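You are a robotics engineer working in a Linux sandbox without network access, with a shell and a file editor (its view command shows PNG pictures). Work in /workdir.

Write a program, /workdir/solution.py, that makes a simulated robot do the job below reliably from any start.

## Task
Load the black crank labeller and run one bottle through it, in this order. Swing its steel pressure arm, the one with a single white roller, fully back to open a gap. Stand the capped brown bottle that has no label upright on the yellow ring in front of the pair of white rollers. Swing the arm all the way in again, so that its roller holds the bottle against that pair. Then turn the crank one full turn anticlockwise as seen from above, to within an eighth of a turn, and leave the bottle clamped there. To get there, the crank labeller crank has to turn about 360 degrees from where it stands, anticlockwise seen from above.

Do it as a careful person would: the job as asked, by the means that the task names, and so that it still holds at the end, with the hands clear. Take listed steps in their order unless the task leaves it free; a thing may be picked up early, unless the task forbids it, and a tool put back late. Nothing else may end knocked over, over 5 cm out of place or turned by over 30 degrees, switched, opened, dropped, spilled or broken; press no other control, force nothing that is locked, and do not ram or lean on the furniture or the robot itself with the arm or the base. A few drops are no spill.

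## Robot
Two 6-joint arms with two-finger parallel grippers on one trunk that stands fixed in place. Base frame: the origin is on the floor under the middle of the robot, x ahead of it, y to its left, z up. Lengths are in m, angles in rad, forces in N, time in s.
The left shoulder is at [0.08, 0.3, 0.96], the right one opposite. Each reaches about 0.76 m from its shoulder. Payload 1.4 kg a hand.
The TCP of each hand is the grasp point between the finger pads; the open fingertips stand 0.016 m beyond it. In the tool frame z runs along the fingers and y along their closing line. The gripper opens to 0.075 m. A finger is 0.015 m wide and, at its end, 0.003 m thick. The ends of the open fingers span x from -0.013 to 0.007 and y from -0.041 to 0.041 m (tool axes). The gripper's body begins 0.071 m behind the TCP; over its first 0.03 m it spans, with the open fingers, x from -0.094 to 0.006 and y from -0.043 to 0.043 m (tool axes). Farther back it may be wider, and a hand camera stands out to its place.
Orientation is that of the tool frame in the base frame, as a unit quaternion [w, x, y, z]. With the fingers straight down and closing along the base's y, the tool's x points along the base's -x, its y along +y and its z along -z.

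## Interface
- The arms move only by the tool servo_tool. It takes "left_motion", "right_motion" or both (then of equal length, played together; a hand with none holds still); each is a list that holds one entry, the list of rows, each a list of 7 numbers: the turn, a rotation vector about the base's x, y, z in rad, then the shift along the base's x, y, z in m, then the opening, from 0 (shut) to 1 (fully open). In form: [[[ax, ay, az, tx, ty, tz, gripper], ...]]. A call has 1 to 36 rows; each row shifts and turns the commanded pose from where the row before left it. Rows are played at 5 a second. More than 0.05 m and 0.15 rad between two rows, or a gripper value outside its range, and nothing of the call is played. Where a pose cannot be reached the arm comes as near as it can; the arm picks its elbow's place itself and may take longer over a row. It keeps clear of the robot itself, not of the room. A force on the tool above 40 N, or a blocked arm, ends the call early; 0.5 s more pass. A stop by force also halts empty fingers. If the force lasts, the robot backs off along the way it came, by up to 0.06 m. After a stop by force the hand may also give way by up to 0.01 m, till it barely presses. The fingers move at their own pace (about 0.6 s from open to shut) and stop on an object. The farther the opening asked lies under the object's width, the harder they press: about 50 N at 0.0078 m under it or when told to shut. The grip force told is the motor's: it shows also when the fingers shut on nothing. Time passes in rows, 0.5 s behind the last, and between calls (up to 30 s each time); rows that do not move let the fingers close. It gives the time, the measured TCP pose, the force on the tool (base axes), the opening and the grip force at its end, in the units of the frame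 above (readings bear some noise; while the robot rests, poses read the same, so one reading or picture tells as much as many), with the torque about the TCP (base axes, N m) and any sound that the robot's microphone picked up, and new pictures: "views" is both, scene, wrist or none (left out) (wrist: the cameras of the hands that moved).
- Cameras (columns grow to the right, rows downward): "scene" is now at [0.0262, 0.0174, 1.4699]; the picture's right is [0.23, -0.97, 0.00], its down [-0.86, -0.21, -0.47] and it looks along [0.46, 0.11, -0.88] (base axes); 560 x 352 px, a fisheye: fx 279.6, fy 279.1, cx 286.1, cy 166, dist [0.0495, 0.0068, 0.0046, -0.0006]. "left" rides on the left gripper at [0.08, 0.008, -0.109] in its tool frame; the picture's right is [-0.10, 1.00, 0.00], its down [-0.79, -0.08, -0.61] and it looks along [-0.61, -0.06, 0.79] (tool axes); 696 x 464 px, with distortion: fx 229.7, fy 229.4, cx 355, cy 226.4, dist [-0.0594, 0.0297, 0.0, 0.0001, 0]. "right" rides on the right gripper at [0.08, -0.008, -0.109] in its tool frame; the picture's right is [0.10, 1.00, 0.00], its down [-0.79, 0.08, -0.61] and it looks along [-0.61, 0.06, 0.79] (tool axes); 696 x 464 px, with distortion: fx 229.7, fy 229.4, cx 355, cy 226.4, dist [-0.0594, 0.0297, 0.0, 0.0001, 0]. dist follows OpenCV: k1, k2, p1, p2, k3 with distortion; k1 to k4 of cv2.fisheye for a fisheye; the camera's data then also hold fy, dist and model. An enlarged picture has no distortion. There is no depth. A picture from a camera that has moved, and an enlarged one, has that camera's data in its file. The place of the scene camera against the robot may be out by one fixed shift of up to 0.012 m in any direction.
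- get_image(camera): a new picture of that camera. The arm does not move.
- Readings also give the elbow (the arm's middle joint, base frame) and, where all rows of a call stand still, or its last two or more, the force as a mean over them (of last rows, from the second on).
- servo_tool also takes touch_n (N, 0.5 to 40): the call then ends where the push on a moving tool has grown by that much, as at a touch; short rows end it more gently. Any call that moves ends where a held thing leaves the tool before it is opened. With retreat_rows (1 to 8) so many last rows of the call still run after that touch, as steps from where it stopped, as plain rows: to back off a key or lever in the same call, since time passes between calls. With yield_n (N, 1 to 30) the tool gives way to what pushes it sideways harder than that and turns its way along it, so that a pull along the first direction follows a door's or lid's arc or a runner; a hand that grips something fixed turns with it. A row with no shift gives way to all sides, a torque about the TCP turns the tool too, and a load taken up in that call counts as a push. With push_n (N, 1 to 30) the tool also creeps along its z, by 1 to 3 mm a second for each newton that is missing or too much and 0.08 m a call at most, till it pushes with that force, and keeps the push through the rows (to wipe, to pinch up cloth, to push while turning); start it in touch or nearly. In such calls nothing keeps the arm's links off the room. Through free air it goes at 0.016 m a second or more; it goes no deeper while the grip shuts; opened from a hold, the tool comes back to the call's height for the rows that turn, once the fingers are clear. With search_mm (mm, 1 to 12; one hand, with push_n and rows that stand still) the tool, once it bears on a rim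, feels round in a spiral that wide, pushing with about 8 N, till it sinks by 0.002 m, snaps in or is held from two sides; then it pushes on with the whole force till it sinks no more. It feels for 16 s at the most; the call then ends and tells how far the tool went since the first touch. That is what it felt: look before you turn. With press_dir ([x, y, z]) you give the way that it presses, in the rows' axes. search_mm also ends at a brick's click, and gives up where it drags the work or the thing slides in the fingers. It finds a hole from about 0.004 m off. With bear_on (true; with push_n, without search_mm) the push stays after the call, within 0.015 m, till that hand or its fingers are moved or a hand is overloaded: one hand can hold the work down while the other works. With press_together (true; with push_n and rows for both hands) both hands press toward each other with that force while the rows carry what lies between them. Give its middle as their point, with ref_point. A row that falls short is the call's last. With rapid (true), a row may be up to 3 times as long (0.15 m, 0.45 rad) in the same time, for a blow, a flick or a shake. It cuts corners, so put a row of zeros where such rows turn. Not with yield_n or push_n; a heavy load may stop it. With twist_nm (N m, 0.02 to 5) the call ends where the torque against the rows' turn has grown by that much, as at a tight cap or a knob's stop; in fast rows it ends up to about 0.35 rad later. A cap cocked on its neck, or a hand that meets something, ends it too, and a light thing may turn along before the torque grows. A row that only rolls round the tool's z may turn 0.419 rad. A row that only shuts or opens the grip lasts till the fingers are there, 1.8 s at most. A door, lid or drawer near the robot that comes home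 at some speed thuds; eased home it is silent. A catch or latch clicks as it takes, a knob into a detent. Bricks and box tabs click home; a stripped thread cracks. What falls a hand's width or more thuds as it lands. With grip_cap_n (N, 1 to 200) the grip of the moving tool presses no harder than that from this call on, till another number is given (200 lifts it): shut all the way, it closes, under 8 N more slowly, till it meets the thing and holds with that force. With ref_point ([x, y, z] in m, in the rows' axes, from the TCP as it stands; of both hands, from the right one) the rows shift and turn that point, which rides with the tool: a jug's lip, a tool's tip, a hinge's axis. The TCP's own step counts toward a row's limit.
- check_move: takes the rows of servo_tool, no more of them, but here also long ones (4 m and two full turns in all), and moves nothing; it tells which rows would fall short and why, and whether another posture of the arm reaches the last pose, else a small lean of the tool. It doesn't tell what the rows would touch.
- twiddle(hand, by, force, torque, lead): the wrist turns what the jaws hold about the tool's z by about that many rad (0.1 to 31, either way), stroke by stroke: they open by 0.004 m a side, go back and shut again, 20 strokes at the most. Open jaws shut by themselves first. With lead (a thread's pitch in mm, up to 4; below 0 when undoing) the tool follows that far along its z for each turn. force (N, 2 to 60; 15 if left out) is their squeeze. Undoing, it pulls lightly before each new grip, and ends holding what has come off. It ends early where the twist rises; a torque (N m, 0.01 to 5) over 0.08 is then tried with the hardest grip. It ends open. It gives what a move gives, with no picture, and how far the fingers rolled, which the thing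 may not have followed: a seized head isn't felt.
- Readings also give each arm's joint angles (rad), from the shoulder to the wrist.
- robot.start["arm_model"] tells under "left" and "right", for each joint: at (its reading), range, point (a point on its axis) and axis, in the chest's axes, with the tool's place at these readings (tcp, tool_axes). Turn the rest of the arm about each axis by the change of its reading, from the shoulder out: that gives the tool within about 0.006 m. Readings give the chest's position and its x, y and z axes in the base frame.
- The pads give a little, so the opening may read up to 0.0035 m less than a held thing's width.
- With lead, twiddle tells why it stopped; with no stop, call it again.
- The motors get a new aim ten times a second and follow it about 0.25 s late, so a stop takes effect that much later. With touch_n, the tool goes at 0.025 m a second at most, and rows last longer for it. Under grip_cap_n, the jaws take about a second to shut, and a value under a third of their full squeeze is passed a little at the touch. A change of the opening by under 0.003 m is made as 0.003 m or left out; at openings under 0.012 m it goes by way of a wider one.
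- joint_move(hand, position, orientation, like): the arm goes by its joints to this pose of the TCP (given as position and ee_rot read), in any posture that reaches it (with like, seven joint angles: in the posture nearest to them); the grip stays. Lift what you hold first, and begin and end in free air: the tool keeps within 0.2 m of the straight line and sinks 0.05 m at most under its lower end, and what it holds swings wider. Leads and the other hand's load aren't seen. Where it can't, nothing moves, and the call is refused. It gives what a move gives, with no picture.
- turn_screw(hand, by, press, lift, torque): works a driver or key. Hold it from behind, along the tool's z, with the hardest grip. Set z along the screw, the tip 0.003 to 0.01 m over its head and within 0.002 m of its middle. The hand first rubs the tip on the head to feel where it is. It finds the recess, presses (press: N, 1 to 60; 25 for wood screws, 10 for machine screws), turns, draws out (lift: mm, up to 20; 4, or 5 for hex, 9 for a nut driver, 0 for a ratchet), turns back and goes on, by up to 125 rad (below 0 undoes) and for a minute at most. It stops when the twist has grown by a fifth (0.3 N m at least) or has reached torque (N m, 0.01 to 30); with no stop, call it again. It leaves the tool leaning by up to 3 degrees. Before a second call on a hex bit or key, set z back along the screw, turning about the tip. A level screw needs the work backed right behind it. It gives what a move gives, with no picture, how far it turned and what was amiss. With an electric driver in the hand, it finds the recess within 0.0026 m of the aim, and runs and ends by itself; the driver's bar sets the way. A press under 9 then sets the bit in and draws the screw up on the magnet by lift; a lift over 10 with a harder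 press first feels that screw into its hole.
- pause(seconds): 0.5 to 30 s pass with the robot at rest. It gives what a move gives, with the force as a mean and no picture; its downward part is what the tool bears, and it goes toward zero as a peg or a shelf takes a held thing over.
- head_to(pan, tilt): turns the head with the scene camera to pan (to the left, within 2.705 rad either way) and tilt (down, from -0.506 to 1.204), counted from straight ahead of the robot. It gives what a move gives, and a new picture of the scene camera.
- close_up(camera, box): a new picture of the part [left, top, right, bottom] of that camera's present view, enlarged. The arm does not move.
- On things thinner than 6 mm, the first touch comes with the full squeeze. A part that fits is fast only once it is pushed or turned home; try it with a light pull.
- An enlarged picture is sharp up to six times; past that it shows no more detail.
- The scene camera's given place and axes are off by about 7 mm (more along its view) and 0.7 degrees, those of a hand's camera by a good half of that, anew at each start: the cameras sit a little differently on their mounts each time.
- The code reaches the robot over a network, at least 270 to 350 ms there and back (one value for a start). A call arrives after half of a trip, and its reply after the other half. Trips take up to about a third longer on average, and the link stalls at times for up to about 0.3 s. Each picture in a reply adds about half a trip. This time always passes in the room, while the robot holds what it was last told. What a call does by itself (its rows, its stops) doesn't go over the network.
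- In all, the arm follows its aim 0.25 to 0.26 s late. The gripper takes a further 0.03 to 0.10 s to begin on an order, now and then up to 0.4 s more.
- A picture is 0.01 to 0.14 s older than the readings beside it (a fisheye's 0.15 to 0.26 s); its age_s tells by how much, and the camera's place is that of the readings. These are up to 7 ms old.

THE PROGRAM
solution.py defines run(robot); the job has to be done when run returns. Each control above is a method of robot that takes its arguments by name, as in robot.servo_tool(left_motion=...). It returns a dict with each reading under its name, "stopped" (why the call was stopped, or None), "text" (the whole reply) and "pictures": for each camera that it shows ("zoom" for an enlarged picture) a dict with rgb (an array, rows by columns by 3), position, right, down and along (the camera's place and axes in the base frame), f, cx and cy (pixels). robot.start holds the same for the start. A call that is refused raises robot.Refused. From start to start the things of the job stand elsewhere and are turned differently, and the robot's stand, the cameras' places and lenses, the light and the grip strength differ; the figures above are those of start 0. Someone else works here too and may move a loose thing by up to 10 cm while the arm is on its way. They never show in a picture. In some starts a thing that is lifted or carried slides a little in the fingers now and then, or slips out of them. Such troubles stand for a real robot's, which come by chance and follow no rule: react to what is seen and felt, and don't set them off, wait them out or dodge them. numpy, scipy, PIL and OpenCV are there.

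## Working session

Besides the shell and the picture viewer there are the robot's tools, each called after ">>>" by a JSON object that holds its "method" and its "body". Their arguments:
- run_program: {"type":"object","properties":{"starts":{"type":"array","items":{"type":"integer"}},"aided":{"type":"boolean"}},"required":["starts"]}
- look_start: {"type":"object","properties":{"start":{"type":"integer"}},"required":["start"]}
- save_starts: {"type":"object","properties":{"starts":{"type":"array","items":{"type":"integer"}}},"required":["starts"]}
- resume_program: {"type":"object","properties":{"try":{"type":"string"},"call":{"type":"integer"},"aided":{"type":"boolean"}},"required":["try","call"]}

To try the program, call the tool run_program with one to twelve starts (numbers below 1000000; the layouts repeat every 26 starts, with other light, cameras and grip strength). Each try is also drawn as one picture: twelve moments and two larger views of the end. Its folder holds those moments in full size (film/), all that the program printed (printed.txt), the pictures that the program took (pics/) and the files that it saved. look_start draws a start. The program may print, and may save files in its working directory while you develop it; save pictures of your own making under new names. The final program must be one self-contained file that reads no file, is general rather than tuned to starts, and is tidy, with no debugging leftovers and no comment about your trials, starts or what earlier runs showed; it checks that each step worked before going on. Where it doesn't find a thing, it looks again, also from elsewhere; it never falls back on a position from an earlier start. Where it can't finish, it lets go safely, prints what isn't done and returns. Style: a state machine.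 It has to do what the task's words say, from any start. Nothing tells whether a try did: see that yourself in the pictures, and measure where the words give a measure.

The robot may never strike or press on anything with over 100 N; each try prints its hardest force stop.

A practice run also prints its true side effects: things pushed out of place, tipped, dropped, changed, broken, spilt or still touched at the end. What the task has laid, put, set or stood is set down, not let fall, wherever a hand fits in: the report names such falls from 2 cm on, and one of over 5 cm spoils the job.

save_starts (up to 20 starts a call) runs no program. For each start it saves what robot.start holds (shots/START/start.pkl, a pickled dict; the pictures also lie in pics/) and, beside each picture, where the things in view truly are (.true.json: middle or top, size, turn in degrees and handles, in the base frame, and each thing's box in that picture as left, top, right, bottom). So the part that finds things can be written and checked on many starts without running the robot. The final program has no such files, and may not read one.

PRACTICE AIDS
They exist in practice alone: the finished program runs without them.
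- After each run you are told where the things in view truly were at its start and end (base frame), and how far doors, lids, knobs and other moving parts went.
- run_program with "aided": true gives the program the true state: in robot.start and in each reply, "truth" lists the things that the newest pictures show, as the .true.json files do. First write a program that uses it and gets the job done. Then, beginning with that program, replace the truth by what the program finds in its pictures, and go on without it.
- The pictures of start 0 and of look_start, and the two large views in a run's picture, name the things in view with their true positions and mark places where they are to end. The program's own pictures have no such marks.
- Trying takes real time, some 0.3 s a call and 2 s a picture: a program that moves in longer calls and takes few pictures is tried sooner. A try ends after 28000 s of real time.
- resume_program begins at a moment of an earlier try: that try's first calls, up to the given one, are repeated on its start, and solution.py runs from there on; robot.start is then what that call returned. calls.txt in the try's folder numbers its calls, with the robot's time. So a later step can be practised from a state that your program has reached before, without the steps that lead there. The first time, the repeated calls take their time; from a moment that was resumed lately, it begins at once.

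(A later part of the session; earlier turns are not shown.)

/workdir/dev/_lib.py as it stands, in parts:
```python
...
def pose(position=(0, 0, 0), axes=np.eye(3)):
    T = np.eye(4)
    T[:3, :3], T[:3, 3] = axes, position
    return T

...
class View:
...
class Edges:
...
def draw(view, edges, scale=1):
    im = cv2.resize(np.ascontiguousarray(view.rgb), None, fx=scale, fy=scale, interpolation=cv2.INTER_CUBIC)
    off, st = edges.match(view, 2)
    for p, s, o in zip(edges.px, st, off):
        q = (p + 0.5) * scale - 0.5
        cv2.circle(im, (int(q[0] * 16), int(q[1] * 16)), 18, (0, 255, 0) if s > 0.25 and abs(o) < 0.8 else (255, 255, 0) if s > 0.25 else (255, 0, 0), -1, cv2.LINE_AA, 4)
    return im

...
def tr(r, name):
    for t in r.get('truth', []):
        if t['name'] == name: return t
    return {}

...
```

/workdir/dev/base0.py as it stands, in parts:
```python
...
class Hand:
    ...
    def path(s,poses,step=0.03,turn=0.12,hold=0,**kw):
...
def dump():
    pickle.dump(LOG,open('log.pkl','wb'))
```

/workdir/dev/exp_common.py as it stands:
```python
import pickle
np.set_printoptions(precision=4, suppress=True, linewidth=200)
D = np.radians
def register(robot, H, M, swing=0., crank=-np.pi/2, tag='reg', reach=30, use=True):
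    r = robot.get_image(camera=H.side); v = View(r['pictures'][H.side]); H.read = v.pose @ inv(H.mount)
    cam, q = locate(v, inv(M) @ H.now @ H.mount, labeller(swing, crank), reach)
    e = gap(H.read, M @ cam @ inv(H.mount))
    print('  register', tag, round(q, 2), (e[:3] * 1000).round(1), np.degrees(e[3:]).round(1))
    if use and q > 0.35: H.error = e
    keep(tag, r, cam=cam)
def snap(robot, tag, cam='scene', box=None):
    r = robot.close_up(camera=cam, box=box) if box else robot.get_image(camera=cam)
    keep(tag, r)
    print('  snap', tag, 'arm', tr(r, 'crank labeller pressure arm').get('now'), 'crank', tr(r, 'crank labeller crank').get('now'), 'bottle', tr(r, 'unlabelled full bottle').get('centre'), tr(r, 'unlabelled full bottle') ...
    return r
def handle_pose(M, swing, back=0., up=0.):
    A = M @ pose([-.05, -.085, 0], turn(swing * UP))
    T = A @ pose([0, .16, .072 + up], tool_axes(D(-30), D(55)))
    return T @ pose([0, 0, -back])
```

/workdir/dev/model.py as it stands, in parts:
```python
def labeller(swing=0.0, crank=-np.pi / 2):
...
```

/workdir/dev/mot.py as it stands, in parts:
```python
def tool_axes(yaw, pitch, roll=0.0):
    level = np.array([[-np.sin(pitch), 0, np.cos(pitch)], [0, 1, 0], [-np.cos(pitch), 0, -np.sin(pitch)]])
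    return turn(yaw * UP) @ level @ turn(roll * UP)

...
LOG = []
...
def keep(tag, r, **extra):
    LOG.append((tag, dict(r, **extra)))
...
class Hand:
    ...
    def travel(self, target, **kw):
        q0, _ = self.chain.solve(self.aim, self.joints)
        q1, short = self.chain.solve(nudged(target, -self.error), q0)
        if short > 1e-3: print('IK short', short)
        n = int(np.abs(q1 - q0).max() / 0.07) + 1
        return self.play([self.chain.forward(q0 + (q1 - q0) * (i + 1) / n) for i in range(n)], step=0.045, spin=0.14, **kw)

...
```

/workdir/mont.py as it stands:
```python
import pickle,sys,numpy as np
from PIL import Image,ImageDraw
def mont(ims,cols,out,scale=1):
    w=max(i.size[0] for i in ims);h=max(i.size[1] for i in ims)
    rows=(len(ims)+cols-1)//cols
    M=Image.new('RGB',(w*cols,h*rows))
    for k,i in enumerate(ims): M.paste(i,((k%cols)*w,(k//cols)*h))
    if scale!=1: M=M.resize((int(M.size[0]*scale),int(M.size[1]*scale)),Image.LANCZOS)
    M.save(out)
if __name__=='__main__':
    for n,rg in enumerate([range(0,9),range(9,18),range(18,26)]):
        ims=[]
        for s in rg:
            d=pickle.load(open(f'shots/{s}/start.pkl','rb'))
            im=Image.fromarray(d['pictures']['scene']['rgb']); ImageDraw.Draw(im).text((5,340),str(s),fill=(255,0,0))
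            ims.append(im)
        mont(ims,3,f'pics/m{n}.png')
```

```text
l t 24.4 at [ 0.3762 -0.0874  1.1019] lag [ 1.  -1.9 -6.5] [ 0.9  0.1 -0.2] F [-3.4  2.6 -5. ] M [-0.05, -0.12, 0.04] w 0.0751 0.0 
l t 28.7 at [0.3509 0.3627 1.1281] lag [ 0.9  2.7 -1.9] [ 0.1 -0.1  0.3] F [4.7 1.5 6.3] M [0.04, 0.03, 0.01] w 0.0751 0.2 
r t 31.5 at [ 0.3486 -0.3018  1.145 ] lag [-1.4 -1.8 -5. ] [-0.4  1.2  0.1] F [ 0.3 -1.9 -3.6] M [0.02, -0.01, 0.08] w 0.0751 0.1 
r t 35.0 at [ 0.4982 -0.1318  1.1431] lag [-1.8 -1.8  3.1] [-0.   0.   0.1] F [-2.2 -1.6 -0.5] M [-0.01, 0.07, 0.05] w 0.0751 0.1 
  register rlook 0.56 [-6.3 -5.8 -0.6] [-2.3 -0.8  1.7]
r t 38.2 at [ 0.5902 -0.0814  1.1062] lag [ 0.2 -1.4  6.2] [ 0.5 -0.5 -0. ] F [2.1 0.7 2.3] M [-0.02, 0.08, 0.01] w 0.0751 0.0 
  register rfwd 0.51 [-3.7 -2.8  0.8] [-5.5  1.4 -0.7]

start 8: the program ran to its end; ended at 39 s after 19 calls; force stops 0; side effects: none; picture: runs/012_start8/film.png
truly, at the start (base frame, m): crank labeller pressure arm middle [0.571, 0.183, 0.965], turned to 50.0 degrees (shut 0.0, open 50.0); unlabelled full bottle middle [0.408, -0.139, 0.945], turned -67.0 degrees; labeller cradle top [0.62, 0.16, 0.93], turned -90.0 degrees; crank labeller crank middle [0.66, -0.043, 1.067], turned to 0.0 degrees (shut 0.0, open 360.0); open amber bottle middle [0.39, 0.43, 0.945], turned 0.0 degrees; bottle cap middle [0.4, -0.7, 0.986], turned 0.0 degrees; ginger syrup bottle middle [0.4, -0.7, 0.945], turned 0.0 degrees; crank labeller pressure roller middle [0.598, 0.16, 0.97], turned to -0.0 degrees (shut 0.0, open 360.0); unshrunk neck band middle [0.49, -0.64, 0.912], turned 0.0 degrees; bottle cap middle [0.4, -0.78, 0.986], turned 0.0 degrees; mint syrup bottle middle [0.4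, -0.78, 0.945], turned 0.0 degrees; bottle cap middle [0.408, -0.139, 0.986], turned -67.0 degrees; crank labeller left drive roller middle [0.648, 0.18, 0.958], turned to 0.0 degrees (shut 0.0, open 360.0); unshrunk neck band middle [0.539, -0.647, 0.912], turned 0.0 degrees; unshrunk neck band middle [0.498, -0.704, 0.912], turned 0.0 degrees; crank labeller right drive roller middle [0.648, 0.14, 0.958], turned to 0.0 degrees (shut 0.0, open 360.0)
truly, at the end (base frame, m): crank labeller pressure arm middle [0.571, 0.183, 0.965], turned to 50.0 degrees (shut 0.0, open 50.0); unlabelled full bottle middle [0.408, -0.139, 0.945], turned -67.0 degrees; labeller cradle top [0.62, 0.16, 0.93], turned -90.0 degrees; crank labeller crank middle [0.66, -0.043, 1.067], turned to 0.0 degrees (shut 0.0, open 360.0); open amber bottle middle [0.39, 0.43, 0.945], turned 0.0 degrees; bottle cap middle [0.408, -0.139, 0.986], turned -67.0 degrees; crank labeller right drive roller middle [0.648, 0.14, 0.958], turned to 0.0 degrees (shut 0.0, open 360.0); crank labeller pressure roller middle [0.598, 0.16, 0.97], turned to -0.0 degrees (shut 0.0, open 360.0); shrink oven door middle [0.658, -0.355, 1.039], turned to 0.0 degrees (shut 0.0, open 120.0); crank labeller left drive roller middle [0.648, 0.18, 0.958], turned to 0.0 degrees (shut 0.0, open 360.0); crank labeller label reel middle [0.775, 0.21, 0.966], turned to 0.0 degrees (shut 0.0, open 360.0); open amber bottle middle [0.39, 0.7, 0.945], turned 0.0 degrees; air rinser power switch middle [0.717, 0.515, 1.03], turned to 0.0 degrees (shut 0.0, open 90.0); air rinser rinse button middle [0.727, 0.515, 0.96], slid to -0.0 (shut 0.0, open 0.004); shrink oven heat dial middle [0.658, -0.525, 1.078], turned to -0.0 degrees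 (shut 0.0, open 120.0)
truly, parts that move: crank labeller pressure arm turns from 0 (shut) to 50 (open) degrees: 50 at the start, 50 to 50 on the way, 50 at the end; crank labeller crank turns from 0 (shut) to 360 (open) degrees: 0 at the start, 0 to 0 on the way, 0 at the end; crank labeller pressure roller turns from 0 (shut) to 360 (open) degrees: -0 at the start, -0 to -0 on the way, -0 at the end; crank labeller left drive roller turns from 0 (shut) to 360 (open) degrees: 0 at the start, 0 to 0 on the way, 0 at the end; crank labeller right drive roller turns from 0 (shut) to 360 (open) degrees: 0 at the start, 0 to 0 on the way, 0 at the end; crank labeller label reel turns from 0 (shut) to 360 (open) degrees: 0 at the start, 0 to 0 on the way, 0 at the end; shrink oven door turns from 0 (shut) to 120 (open) degrees: 0 at the start, 0 to 0 on the way, 0 at the end; shrink oven heat dial turns from 0 (shut) to 120 (open) degrees: -0 at the start, -0 to -0 on the way, -0 at the end
l t 9.5 at [0.4514 0.2689 1.139 ] lag [ 1.4 -1.1 -1. ] [-0.   0.5  0. ] F [ 2.6 -0.6  1.4] M [0.0, 0.11, 0.03] w 0.0751 0.1 
l t 15.0 at [0.4691 0.2501 1.1226] lag [-0.9  0.1  2.6] [-0.3 -0.3  0.4] F [-4.3  0.2 -3.7] M [-0.06, -0.05, -0.01] w 0.0751 0.1 
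  register look 0.54 [ 0.8  3.5 -0.4] [ 2.2 -1.1  0.3]
l t 19.8 at [ 0.3678 -0.0894  1.1116] lag [-2.1  1.6  3.1] [-0.   0.2 -0.2] F [ 1.5 -1.2  1.5] M [0.01, 0.03, -0.07] w 0.0751 0.1 
  register hover 0.62 [15.4 -1.8  6.1] [1.3 0.7 0.3]
l t 22.6 at [ 0.3874 -0.1115  1.0179] lag [0.8 0.5 2. ] [-0.2  0.2  0.2] F [ 1.4 -0.5  1.9] M [0.0, -0.01, -0.02] w 0.0751 0.0 
  register pre 0.39 [-4.6 14.7  5.9] [ 2.2  0.1 -4.4]
l t 25.1 at [ 0.3696 -0.0898  1.1116] lag [-0.3  1.2  3.2] [-0.4 -0.4 -0.3] F [-3.8  7.4 -5.6] M [-0.04, -0.05, -0.08] w 0.0751 0.1 
l t 29.3 at [0.3531 0.36   1.1296] lag [ 3.1  0.  -0.4] [ 0.3 -0.1  0.3] F [ 4.4 -1.1  3.9] M [0.05, -0.07, 0.06] w 0.0751 0.0 
r t 32.0 at [ 0.349  -0.3024  1.1456] lag [-1.  -2.4 -4.4] [-0.4  1.1  0.1] F [1.8 0.1 1.7] M [-0.08, 0.13, -0.01] w 0.0751 0.0 
r t 35.5 at [ 0.4976 -0.1316  1.1426] lag [-2.4 -1.6  2.6] [-0.1  0.1  0.3] F [-1.8 -0.3 -1. ] M [-0.02, 0.0, 0.04] w 0.0751 0.0 
  register rlook 0.6 [-4.5  3.3  9.5] [ 2.  -0.4 -0.5]
r t 38.8 at [ 0.5897 -0.0812  1.1072] lag [-0.3 -1.2  7.2] [ 0.3 -0.3 -0.1] F [ 0.1 -0.2  3.1] M [-0.01, 0.09, 0.06] w 0.0751 0.0 
  register rfwd 0.73 [-7.4  2.4 10.1] [ 2.  -0.6  0.5]

start 18: the program ran to its end; ended at 39 s after 20 calls; force stops 0; side effects: none; picture: runs/012_start18/film.png
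truly, at the start (base frame, m): crank labeller pressure arm middle [0.571, 0.133, 0.965], turned to 50.0 degrees (shut 0.0, open 50.0); unlabelled full bottle middle [0.416, -0.186, 0.945], turned -91.0 degrees; labeller cradle top [0.62, 0.11, 0.93], turned -90.0 degrees; crank labeller crank middle [0.66, -0.093, 1.067], turned to 0.0 degrees (shut 0.0, open 360.0); open amber bottle middle [0.42, 0.38, 0.945], turned 0.0 degrees; bottle cap middle [0.416, -0.186, 0.986], turned -91.0 degrees; bottle cap middle [0.4, -0.75, 0.986], turned 0.0 degrees; ginger syrup bottle middle [0.4, -0.75, 0.945], turned 0.0 degrees; crank labeller pressure roller middle [0.598, 0.11, 0.97], turned to -0.0 degrees (shut 0.0, open 360.0); unshrunk neck band middle [0.49, -0.69, 0.912], turned 0.0 degrees; open amber bottle middle [0.42, 0.65, 0.945], turned 0.0 degrees; crank labeller left drive roller middle [0.648, 0.13, 0.958], turned to 0.0 degrees (shut 0.0, open 360.0); unshrunk neck band middle [0.539, -0.697, 0.912], turned 0.0 degrees; crank labeller right drive roller middle [0.648, 0.09, 0.958], turned to 0.0 degrees (shut 0.0, open 360.0); bottle cap middle [0.4, -0.83, 0.986], turned 0.0 degrees; unshrunk neck band middle [0.498, -0.754, 0.912], turned 0.0 degrees
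truly, at the end (base frame, m): crank labeller pressure arm middle [0.571, 0.133, 0.965], turned to 50.0 degrees (shut 0.0, open 50.0); unlabelled full bottle middle [0.416, -0.186, 0.945], turned -91.0 degrees; labeller cradle top [0.62, 0.11, 0.93], turned -90.0 degrees; crank labeller crank middle [0.66, -0.093, 1.067], turned to 0.0 degrees (shut 0.0, open 360.0); open amber bottle middle [0.42, 0.38, 0.945], turned 0.0 degrees; bottle cap middle [0.416, -0.186, 0.986], turned -91.0 degrees; crank labeller right drive roller middle [0.648, 0.09, 0.958], turned to 0.0 degrees (shut 0.0, open 360.0); crank labeller pressure roller middle [0.598, 0.11, 0.97], turned to -0.0 degrees (shut 0.0, open 360.0); shrink oven door middle [0.658, -0.405, 1.039], turned to 0.0 degrees (shut 0.0, open 120.0); crank labeller left drive roller middle [0.648, 0.13, 0.958], turned to 0.0 degrees (shut 0.0, open 360.0); crank labeller label reel middle [0.775, 0.16, 0.966], turned to 0.0 degrees (shut 0.0, open 360.0); open amber bottle middle [0.42, 0.65, 0.945], turned 0.0 degrees; air rinser power switch middle [0.717, 0.465, 1.03], turned to 0.0 degrees (shut 0.0, open 90.0); air rinser rinse button middle [0.727, 0.465, 0.96], slid to -0.0 (shut 0.0, open 0.004); shrink oven run button middle [0.667, -0.555, 1.0], slid to -0.0 (shut 0.0, open 0.004)
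truly, parts that move: crank labeller pressure arm turns from 0 (shut) to 50 (open) degrees: 50 at the start, 50 to 50 on the way, 50 at the end; crank labeller crank turns from 0 (shut) to 360 (open) degrees: 0 at the start, 0 to 0 on the way, 0 at the end; crank labeller pressure roller turns from 0 (shut) to 360 (open) degrees: -0 at the start, -0 to -0 on the way, -0 at the end; crank labeller left drive roller turns from 0 (shut) to 360 (open) degrees: 0 at the start, 0 to 0 on the way, 0 at the end; crank labeller right drive roller turns from 0 (shut) to 360 (open) degrees: 0 at the start, 0 to 0 on the way, 0 at the end; air rinser power switch turns from 0 (shut) to 90 (open) degrees: 0 at the start, 0 to 0 on the way, 0 at the end; crank labeller label reel turns from 0 (shut) to 360 (open) degrees: 0 at the start, 0 to 0 on the way, 0 at the end; air rinser rinse button slides from 0 (shut) to 4 (open) mm: -0 at the start, -0 to -0 on the way, -0 at the end
l t 10.4 at [0.4507 0.2227 1.1395] lag [ 0.7  2.7 -0.5] [-0.   0.6  0.5] F [2.2 1.7 1.1] M [0.02, 0.01, 0.06] w 0.075 0.2 
l t 15.9 at [0.4694 0.2012 1.1218] lag [-0.6  1.2  1.8] [-0.6 -0.4  0.2] F [-3.7  1.2 -4.7] M [-0.04, -0.08, 0.0] w 0.075 0.0 
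  register look 0.54 [-1.3 -0.   4. ] [-2.4 -2.4  0.4]
l t 20.5 at [ 0.381  -0.134   1.1117] lag [1.3 2.6 3.2] [-0.1  0.2 -0.3] F [-2.4  3.8 -2.3] M [0.05, 0.0, -0.04] w 0.075 0.0 
  register hover 0.57 [ 10.9 -11.8  -0.6] [-1.7  1.2  0.2]
l t 23.2 at [ 0.3923 -0.1582  1.0047] lag [ -3.3  -0.  -11.2] [1.1 1.  0.1] F [ 2.4 -2.5 -1.4] M [0.0, 0.02, 0.0] w 0.075 0.1 
  register pre 0.71 [-5.3 -4.  -1.5] [-2.3 -0.5 -0.3]
l t 25.7 at [ 0.3757 -0.1371  1.1115] lag [-4.  -0.5  3. ] [-0.3 -0.4 -0.2] F [-5.8  7.5 -6.8] M [-0.09, -0.09, 0.05] w 0.075 0.0 
l t 29.5 at [0.3531 0.3072 1.1327] lag [ 3.1 -2.8  2.7] [-0.  -0.5  0.2] F [ 3.1 -1.3  4.3] M [0.02, -0.01, 0.07] w 0.075 0.1 
r t 31.6 at [ 0.3485 -0.3522  1.1461] lag [-1.5 -2.2 -3.9] [-0.2  1.3 -0.3] F [-1.4 -0.7 -4.6] M [-0.02, 0.0, 0.03] w 0.075 0.0 
r t 35.1 at [ 0.4988 -0.1817  1.146 ] lag [-1.2 -1.7  6. ] [ 0.1 -0.2  0.1] F [-0.7 -1.2  1. ] M [-0.03, 0.01, 0.04] w 0.075 0.0 
  register rlook 0.54 [ -5.9  -7.8 -16.8] [-2.7  3.8 -0.2]
r t 38.7 at [ 0.5906 -0.1329  1.1059] lag [ 0.6 -2.9  5.9] [-0.1 -0.5  0.2] F [-0.1 -0.1  3.4] M [-0.04, 0.09, 0.0] w 0.075 0.0 
  register rfwd 0.42 [  4.6  -1.1 -19.8] [-3.6  9.9 -2.5]

start 20: the program ran to its end; ended at 38 s after 20 calls; force stops 0; side effects: none; picture: runs/012_start20/film.png
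truly, at the start (base frame, m): crank labeller pressure arm middle [0.571, 0.133, 0.965], turned to 50.0 degrees (shut 0.0, open 50.0); unlabelled full bottle middle [0.391, -0.157, 0.945], turned 118.0 degrees; labeller cradle top [0.62, 0.11, 0.93], turned -90.0 degrees; crank labeller crank middle [0.66, -0.093, 1.067], turned to 0.0 degrees (shut 0.0, open 360.0); open amber bottle middle [0.387, 0.38, 0.945], turned 0.0 degrees; bottle cap middle [0.391, -0.157, 0.986], turned 118.0 degrees; bottle cap middle [0.4, -0.75, 0.986], turned 0.0 degrees; ginger syrup bottle middle [0.4, -0.75, 0.945], turned 0.0 degrees; crank labeller pressure roller middle [0.598, 0.11, 0.97], turned to -0.0 degrees (shut 0.0, open 360.0); unshrunk neck band middle [0.49, -0.69, 0.912], turned 0.0 degrees; open amber bottle middle [0.387, 0.65, 0.945], turned 0.0 degrees; crank labeller left drive roller middle [0.648, 0.13, 0.958], turned to 0.0 degrees (shut 0.0, open 360.0); unshrunk neck band middle [0.539, -0.697, 0.912], turned 0.0 degrees; bottle cap middle [0.4, -0.83, 0.986], turned 0.0 degrees; unshrunk neck band middle [0.498, -0.754, 0.912], turned 0.0 degrees; crank labeller right drive roller middle [0.648, 0.09, 0.958], turned to 0.0 degrees (shut 0.0, open 360.0)
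truly, at the end (base frame, m): crank labeller pressure arm middle [0.571, 0.133, 0.965], turned to 50.0 degrees (shut 0.0, open 50.0); unlabelled full bottle middle [0.391, -0.157, 0.945], turned 118.0 degrees; labeller cradle top [0.62, 0.11, 0.93], turned -90.0 degrees; crank labeller crank middle [0.66, -0.093, 1.067], turned to 0.0 degrees (shut 0.0, open 360.0); open amber bottle middle [0.387, 0.38, 0.945], turned 0.0 degrees; bottle cap middle [0.391, -0.157, 0.986], turned 118.0 degrees; crank labeller right drive roller middle [0.648, 0.09, 0.958], turned to 0.0 degrees (shut 0.0, open 360.0); crank labeller pressure roller middle [0.598, 0.11, 0.97], turned to -0.0 degrees (shut 0.0, open 360.0); shrink oven door middle [0.658, -0.405, 1.039], turned to 0.0 degrees (shut 0.0, open 120.0); crank labeller left drive roller middle [0.648, 0.13, 0.958], turned to 0.0 degrees (shut 0.0, open 360.0); crank labeller label reel middle [0.775, 0.16, 0.966], turned to 0.0 degrees (shut 0.0, open 360.0); open amber bottle middle [0.387, 0.65, 0.945], turned 0.0 degrees; air rinser power switch middle [0.717, 0.465, 1.03], turned to 0.0 degrees (shut 0.0, open 90.0); air rinser rinse button middle [0.727, 0.465, 0.96], slid to -0.0 (shut 0.0, open 0.004)
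truly, parts that move: crank labeller pressure arm turns from 0 (shut) to 50 (open) degrees: 50 at the start, 50 to 50 on the way, 50 at the end; crank labeller crank turns from 0 (shut) to 360 (open) degrees: 0 at the start, 0 to 0 on the way, 0 at the end; crank labeller pressure roller turns from 0 (shut) to 360 (open) degrees: -0 at the start, -0 to -0 on the way, -0 at the end; crank labeller left drive roller turns from 0 (shut) to 360 (open) degrees: 0 at the start, 0 to 0 on the way, 0 at the end; crank labeller right drive roller turns from 0 (shut) to 360 (open) degrees: 0 at the start, 0 to 0 on the way, 0 at the end; crank labeller label reel turns from 0 (shut) to 360 (open) degrees: 0 at the start, 0 to 0 on the way, 0 at the end; air rinser power switch turns from 0 (shut) to 90 (open) degrees: 0 at the start, 0 to 0 on the way, 0 at the end; air rinser rinse button slides from 0 (shut) to 4 (open) mm: -0 at the start, -0 to -0 on the way, -0 at the end
l t 9.7 at [0.4505 0.222  1.1383] lag [ 0.5  2.  -1.7] [0.  0.8 0.4] F [ 0.3  0.7 -0.6] M [-0.01, -0.04, 0.06] w 0.0751 0.0 
l t 15.1 at [0.469  0.1998 1.1216] lag [-1.  -0.2  1.6] [-0.4 -0.3 -0. ] F [-4.2  1.6 -4.1] M [-0.05, 0.01, 0.04] w 0.0751 0.0 
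  register look 0.5 [ 5.7 -2.8 -5.6] [ 0.5  0.  -1.9]
l t 19.6 at [ 0.3551 -0.1067  1.1108] lag [0.  0.7 2.3] [ 0.2 -0.1 -0.4] F [-0.3 -1.1  2.4] M [0.1, 0.0, -0.02] w 0.0751 0.1 
  register hover 0.53 [20.4 -9.  -8.2] [ 1.6  0.7 -2.6]
l t 22.3 at [ 0.3723 -0.1299  1.0147] lag [ 1.5 -0.9 -1.2] [ 0.5  0.2 -0.3] F [ 3.6 -3.2  1.7] M [0.04, 0.01, -0.07] w 0.0751 0.0 
  register pre 0.63 [ 2.2  3.  -3.2] [ 1.3  0.3 -3.5]
l t 24.5 at [ 0.3531 -0.1082  1.1126] lag [-2.  -0.8  4.1] [-0.3 -0.5 -0.2] F [-2.5  1.8 -1.2] M [-0.09, -0.04, -0.02] w 0.0751 0.0 
l t 28.3 at [0.3532 0.3091 1.1307] lag [ 3.2 -0.9  0.7] [ 0.1 -0.5  0.1] F [ 0.6 -1.3  2. ] M [0.05, -0.05, 0.08] w 0.0751 0.1 
r t 30.3 at [ 0.3493 -0.3511  1.1452] lag [-0.7 -1.1 -4.8] [ 0.2  1.2 -0.2] F [ 3.8 -1.5  4.2] M [-0.02, 0.11, -0.05] w 0.0751 0.1 
r t 33.8 at [ 0.4967 -0.1812  1.1441] lag [-3.3 -1.2  4.1] [-0.1 -0.4  0.3] F [-1.1 -1.   0.6] M [-0.04, 0.0, 0.03] w 0.0751 0.1 
  register rlook 0.54 [  1.3  -0.9 -29.6] [-1.1  7.4 -0.8]
r t 37.4 at [ 0.5888 -0.1311  1.1067] lag [-1.2 -1.1  6.7] [ 0.3 -0.3  0.3] F [-2.1 -0.7  0.7] M [0.0, 0.06, 0.04] w 0.0751 0.1 
  register rfwd 0.39 [ 16.2   4.2 -35.9] [-4.3 12.  -0.9]
```

```bash
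cd /workdir/dev
cat vis.py mot.py model.py > _lib.py; cat > data.py <<'E'
import pickle, glob, sys
sys.path.insert(0,'/workdir')
from _lib import *
from mont import mont
from PIL import Image, ImageDraw
np.set_printoptions(precision=3, suppress=True, linewidth=200)
SS=[1,2,3,4,5,6,7,8,18,20]
def load(s,run='012'):
    return dict(pickle.load(open(f'/workdir/runs/{run}_start{s}/log.pkl','rb')))
def pic(r): return list(r['pictures'].values())[0]
def trueM(L): return pose(tr(L['head'],'labeller cradle')['top'])
E
python3 - <<'E'
from data import *
ims=[]
for s,tag in [(3,'hover'),(3,'pre'),(20,'hover'),(20,'rfwd'),(20,'rlook'),(8,'pre')]:
    L=load(s); r=L[tag]; v=View(pic(r)); e=Edges(v,labeller(),r['cam'])
    im=Image.fromarray(draw(v,e)).rotate(180); ImageDraw.Draw(im).text((4,4),f'{s} {tag}',fill=(255,0,0)); ims.append(im)
mont(ims,2,'/workdir/pics/z.png')
E
```

```text
(no output)
```

View /workdir/pics/z.png

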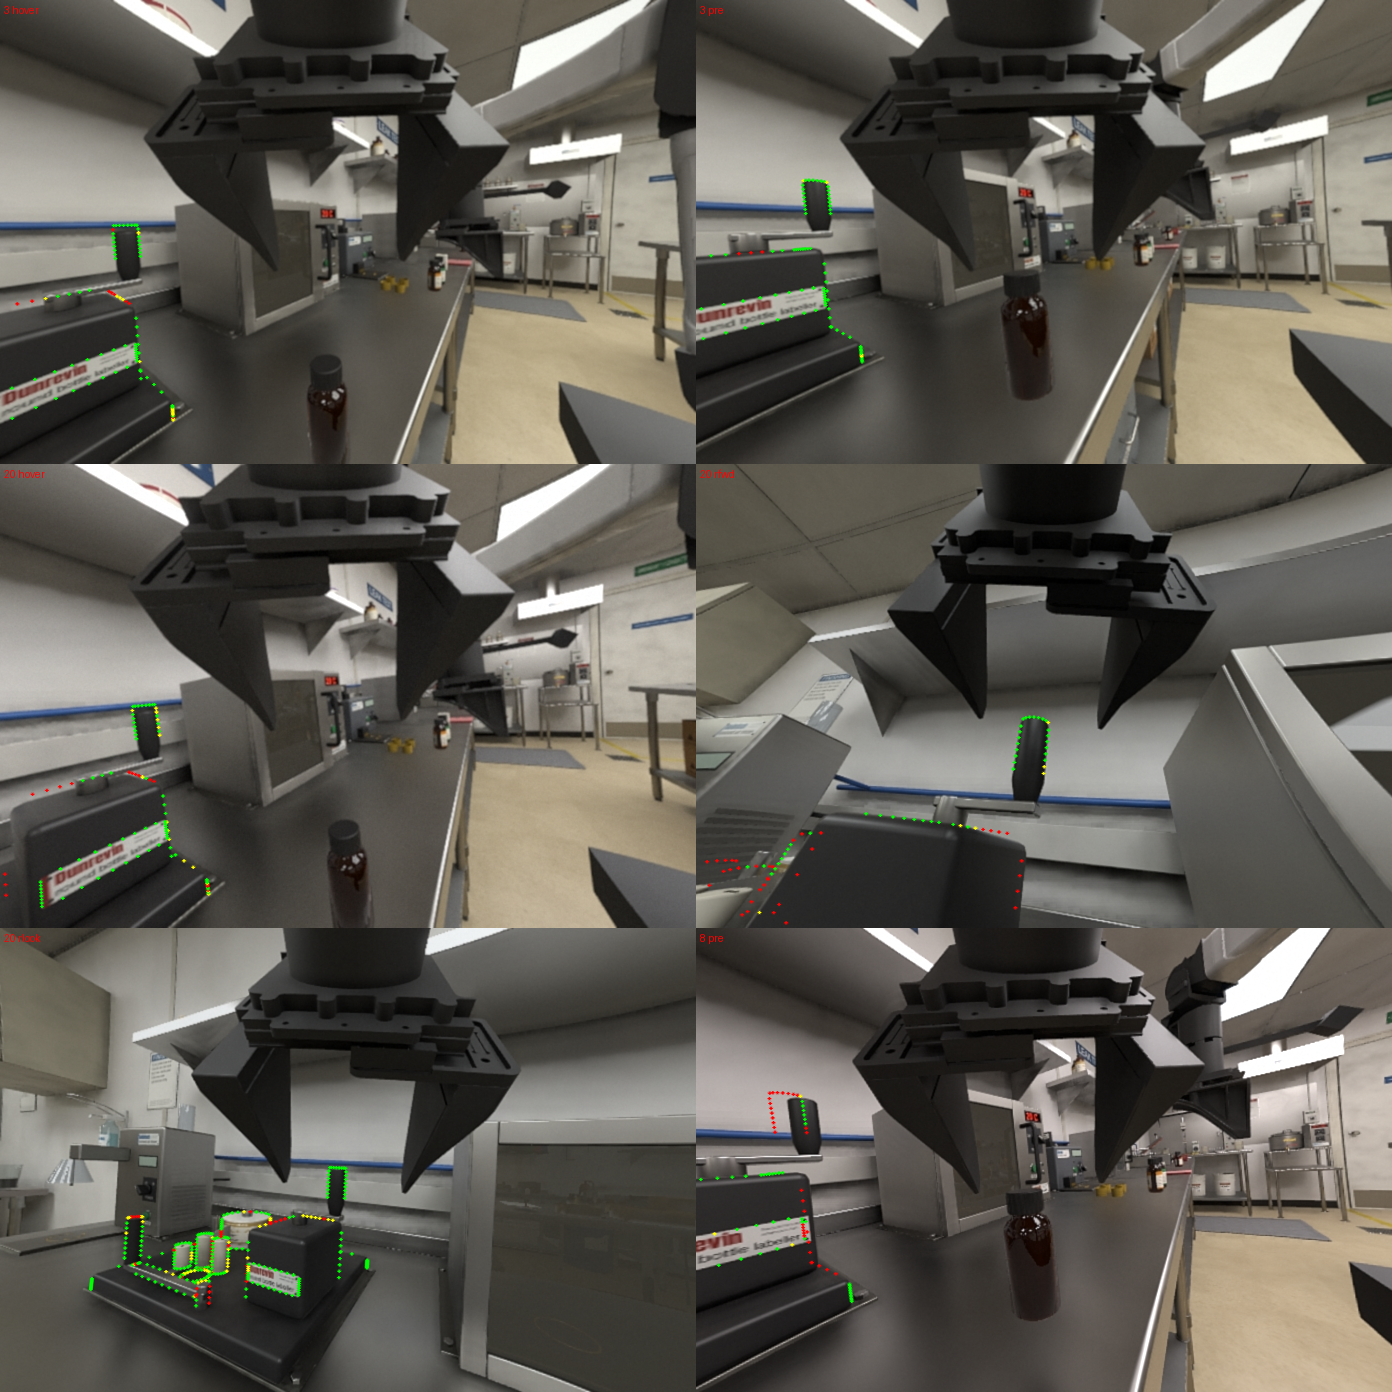

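```bash
cd /workdir/dev; cat > quiet.py <<'E'
DEBUG = open('debug.txt', 'w')
_print = print
def print(*a): _print(*a, file=DEBUG, flush=True)
E
cat > e7.py <<'E'
def run(robot):
    try: go(robot)
    finally: pickle.dump(LOG, open('log.pkl', 'wb'))
def go(robot):
    keep('start', robot.start)
    L = Hand(robot, 'left'); R = Hand(robot, 'right')
    r = robot.head_to(pan=0.0, tilt=0.8); keep('head', r)
    M = pose(tr(r, 'labeller cradle')['top'])
    for k, (p, y, pi) in enumerate([((-.15,.09,.19),-20,55), ((-.09,.09,.14),-30,55), ((-.20,.01,.14),20,55), ((-.20,0,.17),-20,20), ((-.03,.01,.16),-28,40), ((-.12,-.08,.17),-35,35),
                          ((-.20,-.15,.14),-35,40), ((-.22,-.22,.14),-20,40), ((-.26,-.28,.14),-10,30), ((-.15,.09,.19),-20,55)]):
        L.travel(M @ pose(p, tool_axes(D(y), D(pi))), rest=2, views='wrist'); keep(f'L{k}', L.reply)
    L.travel(M @ pose([-.27, .2, .2], tool_axes(D(0), D(55))))
    for k, (p, y, pi, ro) in enumerate([((-.27,-.40,.22),20,55,0), ((-.12,-.29,.21),20,30,0), ((-.12,-.27,.19),10,10,0), ((-.10,-.30,.19),50,10,0), ((-.12,-.20,.19),-5,10,0), ((-.12,-.22,.19),25,10,90),
                                    ((-.04,-.26,.19),10,3,90), ((-.04,-.27,.19),40,3,90), ((-.15,-.25,.17),25,20,0), ((-.04,-.23,.21),25,20,0), ((-.12,-.29,.21),20,30,0)]):
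        R.travel(M @ pose(p, tool_axes(D(y), D(pi), D(ro))), rest=2, views='wrist'); keep(f'R{k}', R.reply)
E
cat quiet.py vis.py mot.py model.py exp_common.py e7.py > ../solution.py
```

```text
(no output)
```

>>> {"method": "run_program", "body": {"starts": [3,5,20], "aided": true}}

```text
start 3: the program ran to its end; ended at 82 s after 23 calls; force stops 0; side effects: none; picture: runs/013_start3/film.png
truly, at the start (base frame, m): crank labeller pressure arm middle [0.571, 0.183, 0.965], turned to 50.0 degrees (shut 0.0, open 50.0); unlabelled full bottle middle [0.381, -0.12, 0.945], turned 0.0 degrees; labeller cradle top [0.62, 0.16, 0.93], turned -90.0 degrees; crank labeller crank middle [0.66, -0.043, 1.067], turned to 0.0 degrees (shut 0.0, open 360.0); open amber bottle middle [0.381, 0.43, 0.945], turned 0.0 degrees; bottle cap middle [0.4, -0.7, 0.986], turned 0.0 degrees; ginger syrup bottle middle [0.4, -0.7, 0.945], turned 0.0 degrees; unshrunk neck band middle [0.49, -0.64, 0.912], turned 0.0 degrees; crank labeller pressure roller middle [0.598, 0.16, 0.97], turned to -0.0 degrees (shut 0.0, open 360.0); bottle cap middle [0.381, -0.12, 0.986], turned 0.0 degrees; bottle cap middle [0.4, -0.78, 0.986], turned 0.0 degrees; unshrunk neck band middle [0.539, -0.647, 0.912], turned 0.0 degrees; crank labeller left drive roller middle [0.648, 0.18, 0.958], turned to 0.0 degrees (shut 0.0, open 360.0); mint syrup bottle middle [0.4, -0.78, 0.945], turned 0.0 degrees; unshrunk neck band middle [0.498, -0.704, 0.912], turned 0.0 degrees; crank labeller right drive roller middle [0.648, 0.14, 0.958], turned to 0.0 degrees (shut 0.0, open 360.0)
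truly, at the end (base frame, m): crank labeller pressure arm middle [0.571, 0.183, 0.965], turned to 50.0 degrees (shut 0.0, open 50.0); unlabelled full bottle middle [0.381, -0.12, 0.945], turned 0.0 degrees; labeller cradle top [0.62, 0.16, 0.93], turned -90.0 degrees; crank labeller crank middle [0.66, -0.043, 1.067], turned to 0.0 degrees (shut 0.0, open 360.0); bottle cap middle [0.381, -0.12, 0.986], turned 0.0 degrees; open amber bottle middle [0.381, 0.43, 0.945], turned 0.0 degrees; shrink oven door middle [0.658, -0.355, 1.039], turned to 0.0 degrees (shut 0.0, open 120.0); crank labeller pressure roller middle [0.598, 0.16, 0.97], turned to -0.0 degrees (shut 0.0, open 360.0); crank labeller right drive roller middle [0.648, 0.14, 0.958], turned to 0.0 degrees (shut 0.0, open 360.0); crank labeller left drive roller middle [0.648, 0.18, 0.958], turned to 0.0 degrees (shut 0.0, open 360.0); open amber bottle middle [0.381, 0.7, 0.945], turned 0.0 degrees; air rinser power switch middle [0.717, 0.515, 1.03], turned to 0.0 degrees (shut 0.0, open 90.0); shrink oven heat dial middle [0.658, -0.525, 1.078], turned to -0.0 degrees (shut 0.0, open 120.0); air rinser rinse button middle [0.727, 0.515, 0.96], slid to -0.0 (shut 0.0, open 0.004)
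truly, parts that move: crank labeller pressure arm turns from 0 (shut) to 50 (open) degrees: 50 at the start, 50 to 50 on the way, 50 at the end; crank labeller crank turns from 0 (shut) to 360 (open) degrees: 0 at the start, 0 to 0 on the way, 0 at the end; crank labeller pressure roller turns from 0 (shut) to 360 (open) degrees: -0 at the start, -0 to -0 on the way, -0 at the end; crank labeller left drive roller turns from 0 (shut) to 360 (open) degrees: 0 at the start, 0 to 0 on the way, 0 at the end; crank labeller right drive roller turns from 0 (shut) to 360 (open) degrees: 0 at the start, 0 to 0 on the way, 0 at the end; crank labeller label reel turns from 0 (shut) to 360 (open) degrees: 0 at the start, 0 to 0 on the way, 0 at the end; air rinser power switch turns from 0 (shut) to 90 (open) degrees: 0 at the start, 0 to 0 on the way, 0 at the end; air rinser rinse button slides from 0 (shut) to 4 (open) mm: -0 at the start, -0 to -0 on the way, -0 at the end

start 5: the program ran to its end; ended at 82 s after 23 calls; force stops 0; side effects: none; picture: runs/013_start5/film.png
truly, at the start (base frame, m): crank labeller pressure arm middle [0.571, 0.183, 0.965], turned to 50.0 degrees (shut 0.0, open 50.0); unlabelled full bottle middle [0.4, -0.118, 0.945], turned -75.0 degrees; labeller cradle top [0.62, 0.16, 0.93], turned -90.0 degrees; crank labeller crank middle [0.66, -0.043, 1.067], turned to 0.0 degrees (shut 0.0, open 360.0); open amber bottle middle [0.418, 0.43, 0.945], turned 0.0 degrees; bottle cap middle [0.4, -0.7, 0.986], turned 0.0 degrees; ginger syrup bottle middle [0.4, -0.7, 0.945], turned 0.0 degrees; crank labeller pressure roller middle [0.598, 0.16, 0.97], turned to -0.0 degrees (shut 0.0, open 360.0); unshrunk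 neck band middle [0.49, -0.64, 0.912], turned 0.0 degrees; bottle cap middle [0.4, -0.78, 0.986], turned 0.0 degrees; crank labeller left drive roller middle [0.648, 0.18, 0.958], turned to 0.0 degrees (shut 0.0, open 360.0); mint syrup bottle middle [0.4, -0.78, 0.945], turned 0.0 degrees; unshrunk neck band middle [0.539, -0.647, 0.912], turned 0.0 degrees; unshrunk neck band middle [0.498, -0.704, 0.912], turned 0.0 degrees; bottle cap middle [0.4, -0.118, 0.986], turned -75.0 degrees; crank labeller right drive roller middle [0.648, 0.14, 0.958], turned to 0.0 degrees (shut 0.0, open 360.0)
truly, at the end (base frame, m): crank labeller pressure arm middle [0.571, 0.183, 0.965], turned to 50.0 degrees (shut 0.0, open 50.0); unlabelled full bottle middle [0.4, -0.118, 0.945], turned -75.0 degrees; labeller cradle top [0.62, 0.16, 0.93], turned -90.0 degrees; crank labeller crank middle [0.66, -0.043, 1.067], turned to 0.0 degrees (shut 0.0, open 360.0); bottle cap middle [0.4, -0.118, 0.986], turned -75.0 degrees; open amber bottle middle [0.418, 0.43, 0.945], turned 0.0 degrees; shrink oven door middle [0.658, -0.355, 1.039], turned to 0.0 degrees (shut 0.0, open 120.0); crank labeller pressure roller middle [0.598, 0.16, 0.97], turned to -0.0 degrees (shut 0.0, open 360.0); crank labeller right drive roller middle [0.648, 0.14, 0.958], turned to 0.0 degrees (shut 0.0, open 360.0); crank labeller left drive roller middle [0.648, 0.18, 0.958], turned to 0.0 degrees (shut 0.0, open 360.0); open amber bottle middle [0.418, 0.7, 0.945], turned 0.0 degrees; air rinser power switch middle [0.717, 0.515, 1.03], turned to 0.0 degrees (shut 0.0, open 90.0); shrink oven heat dial middle [0.658, -0.525, 1.078], turned to -0.0 degrees (shut 0.0, open 120.0); air rinser rinse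 button middle [0.727, 0.515, 0.96], slid to -0.0 (shut 0.0, open 0.004)
truly, parts that move: crank labeller pressure arm turns from 0 (shut) to 50 (open) degrees: 50 at the start, 50 to 50 on the way, 50 at the end; crank labeller crank turns from 0 (shut) to 360 (open) degrees: 0 at the start, 0 to 0 on the way, 0 at the end; crank labeller pressure roller turns from 0 (shut) to 360 (open) degrees: -0 at the start, -0 to -0 on the way, -0 at the end; crank labeller left drive roller turns from 0 (shut) to 360 (open) degrees: 0 at the start, 0 to 0 on the way, 0 at the end; crank labeller right drive roller turns from 0 (shut) to 360 (open) degrees: 0 at the start, 0 to 0 on the way, 0 at the end; crank labeller label reel turns from 0 (shut) to 360 (open) degrees: 0 at the start, 0 to 0 on the way, 0 at the end; air rinser power switch turns from 0 (shut) to 90 (open) degrees: 0 at the start, 0 to 0 on the way, 0 at the end; air rinser rinse button slides from 0 (shut) to 4 (open) mm: -0 at the start, -0 to -0 on the way, -0 at the end

start 20: the program ran to its end; ended at 83 s after 23 calls; force stops 0; side effects: none; picture: runs/013_start20/film.png
truly, at the start (base frame, m): crank labeller pressure arm middle [0.571, 0.133, 0.965], turned to 50.0 degrees (shut 0.0, open 50.0); unlabelled full bottle middle [0.391, -0.157, 0.945], turned 118.0 degrees; labeller cradle top [0.62, 0.11, 0.93], turned -90.0 degrees; crank labeller crank middle [0.66, -0.093, 1.067], turned to 0.0 degrees (shut 0.0, open 360.0); open amber bottle middle [0.387, 0.38, 0.945], turned 0.0 degrees; bottle cap middle [0.391, -0.157, 0.986], turned 118.0 degrees; bottle cap middle [0.4, -0.75, 0.986], turned 0.0 degrees; ginger syrup bottle middle [0.4, -0.75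, 0.945], turned 0.0 degrees; crank labeller pressure roller middle [0.598, 0.11, 0.97], turned to -0.0 degrees (shut 0.0, open 360.0); unshrunk neck band middle [0.49, -0.69, 0.912], turned 0.0 degrees; open amber bottle middle [0.387, 0.65, 0.945], turned 0.0 degrees; crank labeller left drive roller middle [0.648, 0.13, 0.958], turned to 0.0 degrees (shut 0.0, open 360.0); unshrunk neck band middle [0.539, -0.697, 0.912], turned 0.0 degrees; bottle cap middle [0.4, -0.83, 0.986], turned 0.0 degrees; unshrunk neck band middle [0.498, -0.754, 0.912], turned 0.0 degrees; crank labeller right drive roller middle [0.648, 0.09, 0.958], turned to 0.0 degrees (shut 0.0, open 360.0)
truly, at the end (base frame, m): crank labeller pressure arm middle [0.571, 0.133, 0.965], turned to 50.0 degrees (shut 0.0, open 50.0); unlabelled full bottle middle [0.391, -0.157, 0.945], turned 118.0 degrees; labeller cradle top [0.62, 0.11, 0.93], turned -90.0 degrees; crank labeller crank middle [0.66, -0.093, 1.067], turned to 0.0 degrees (shut 0.0, open 360.0); bottle cap middle [0.391, -0.157, 0.986], turned 118.0 degrees; open amber bottle middle [0.387, 0.38, 0.945], turned 0.0 degrees; shrink oven door middle [0.658, -0.405, 1.039], turned to 0.0 degrees (shut 0.0, open 120.0); crank labeller pressure roller middle [0.598, 0.11, 0.97], turned to -0.0 degrees (shut 0.0, open 360.0); crank labeller right drive roller middle [0.648, 0.09, 0.958], turned to 0.0 degrees (shut 0.0, open 360.0); crank labeller left drive roller middle [0.648, 0.13, 0.958], turned to 0.0 degrees (shut 0.0, open 360.0); open amber bottle middle [0.387, 0.65, 0.945], turned 0.0 degrees; air rinser power switch middle [0.717, 0.465, 1.03], turned to 0.0 degrees (shut 0.0, open 90.0); shrink oven heat dial middle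 [0.658, -0.575, 1.078], turned to 0.0 degrees (shut 0.0, open 120.0); air rinser rinse button middle [0.727, 0.465, 0.96], slid to -0.0 (shut 0.0, open 0.004)
truly, parts that move: crank labeller pressure arm turns from 0 (shut) to 50 (open) degrees: 50 at the start, 50 to 50 on the way, 50 at the end; crank labeller crank turns from 0 (shut) to 360 (open) degrees: 0 at the start, 0 to 0 on the way, 0 at the end; crank labeller pressure roller turns from 0 (shut) to 360 (open) degrees: -0 at the start, -0 to -0 on the way, -0 at the end; crank labeller left drive roller turns from 0 (shut) to 360 (open) degrees: 0 at the start, 0 to 0 on the way, 0 at the end; crank labeller right drive roller turns from 0 (shut) to 360 (open) degrees: 0 at the start, 0 to 0 on the way, 0 at the end; crank labeller label reel turns from 0 (shut) to 360 (open) degrees: 0 at the start, 0 to 0 on the way, 0 at the end; air rinser power switch turns from 0 (shut) to 90 (open) degrees: 0 at the start, 0 to 0 on the way, 0 at the end; air rinser rinse button slides from 0 (shut) to 4 (open) mm: -0 at the start, -0 to -0 on the way, -0 at the end
```

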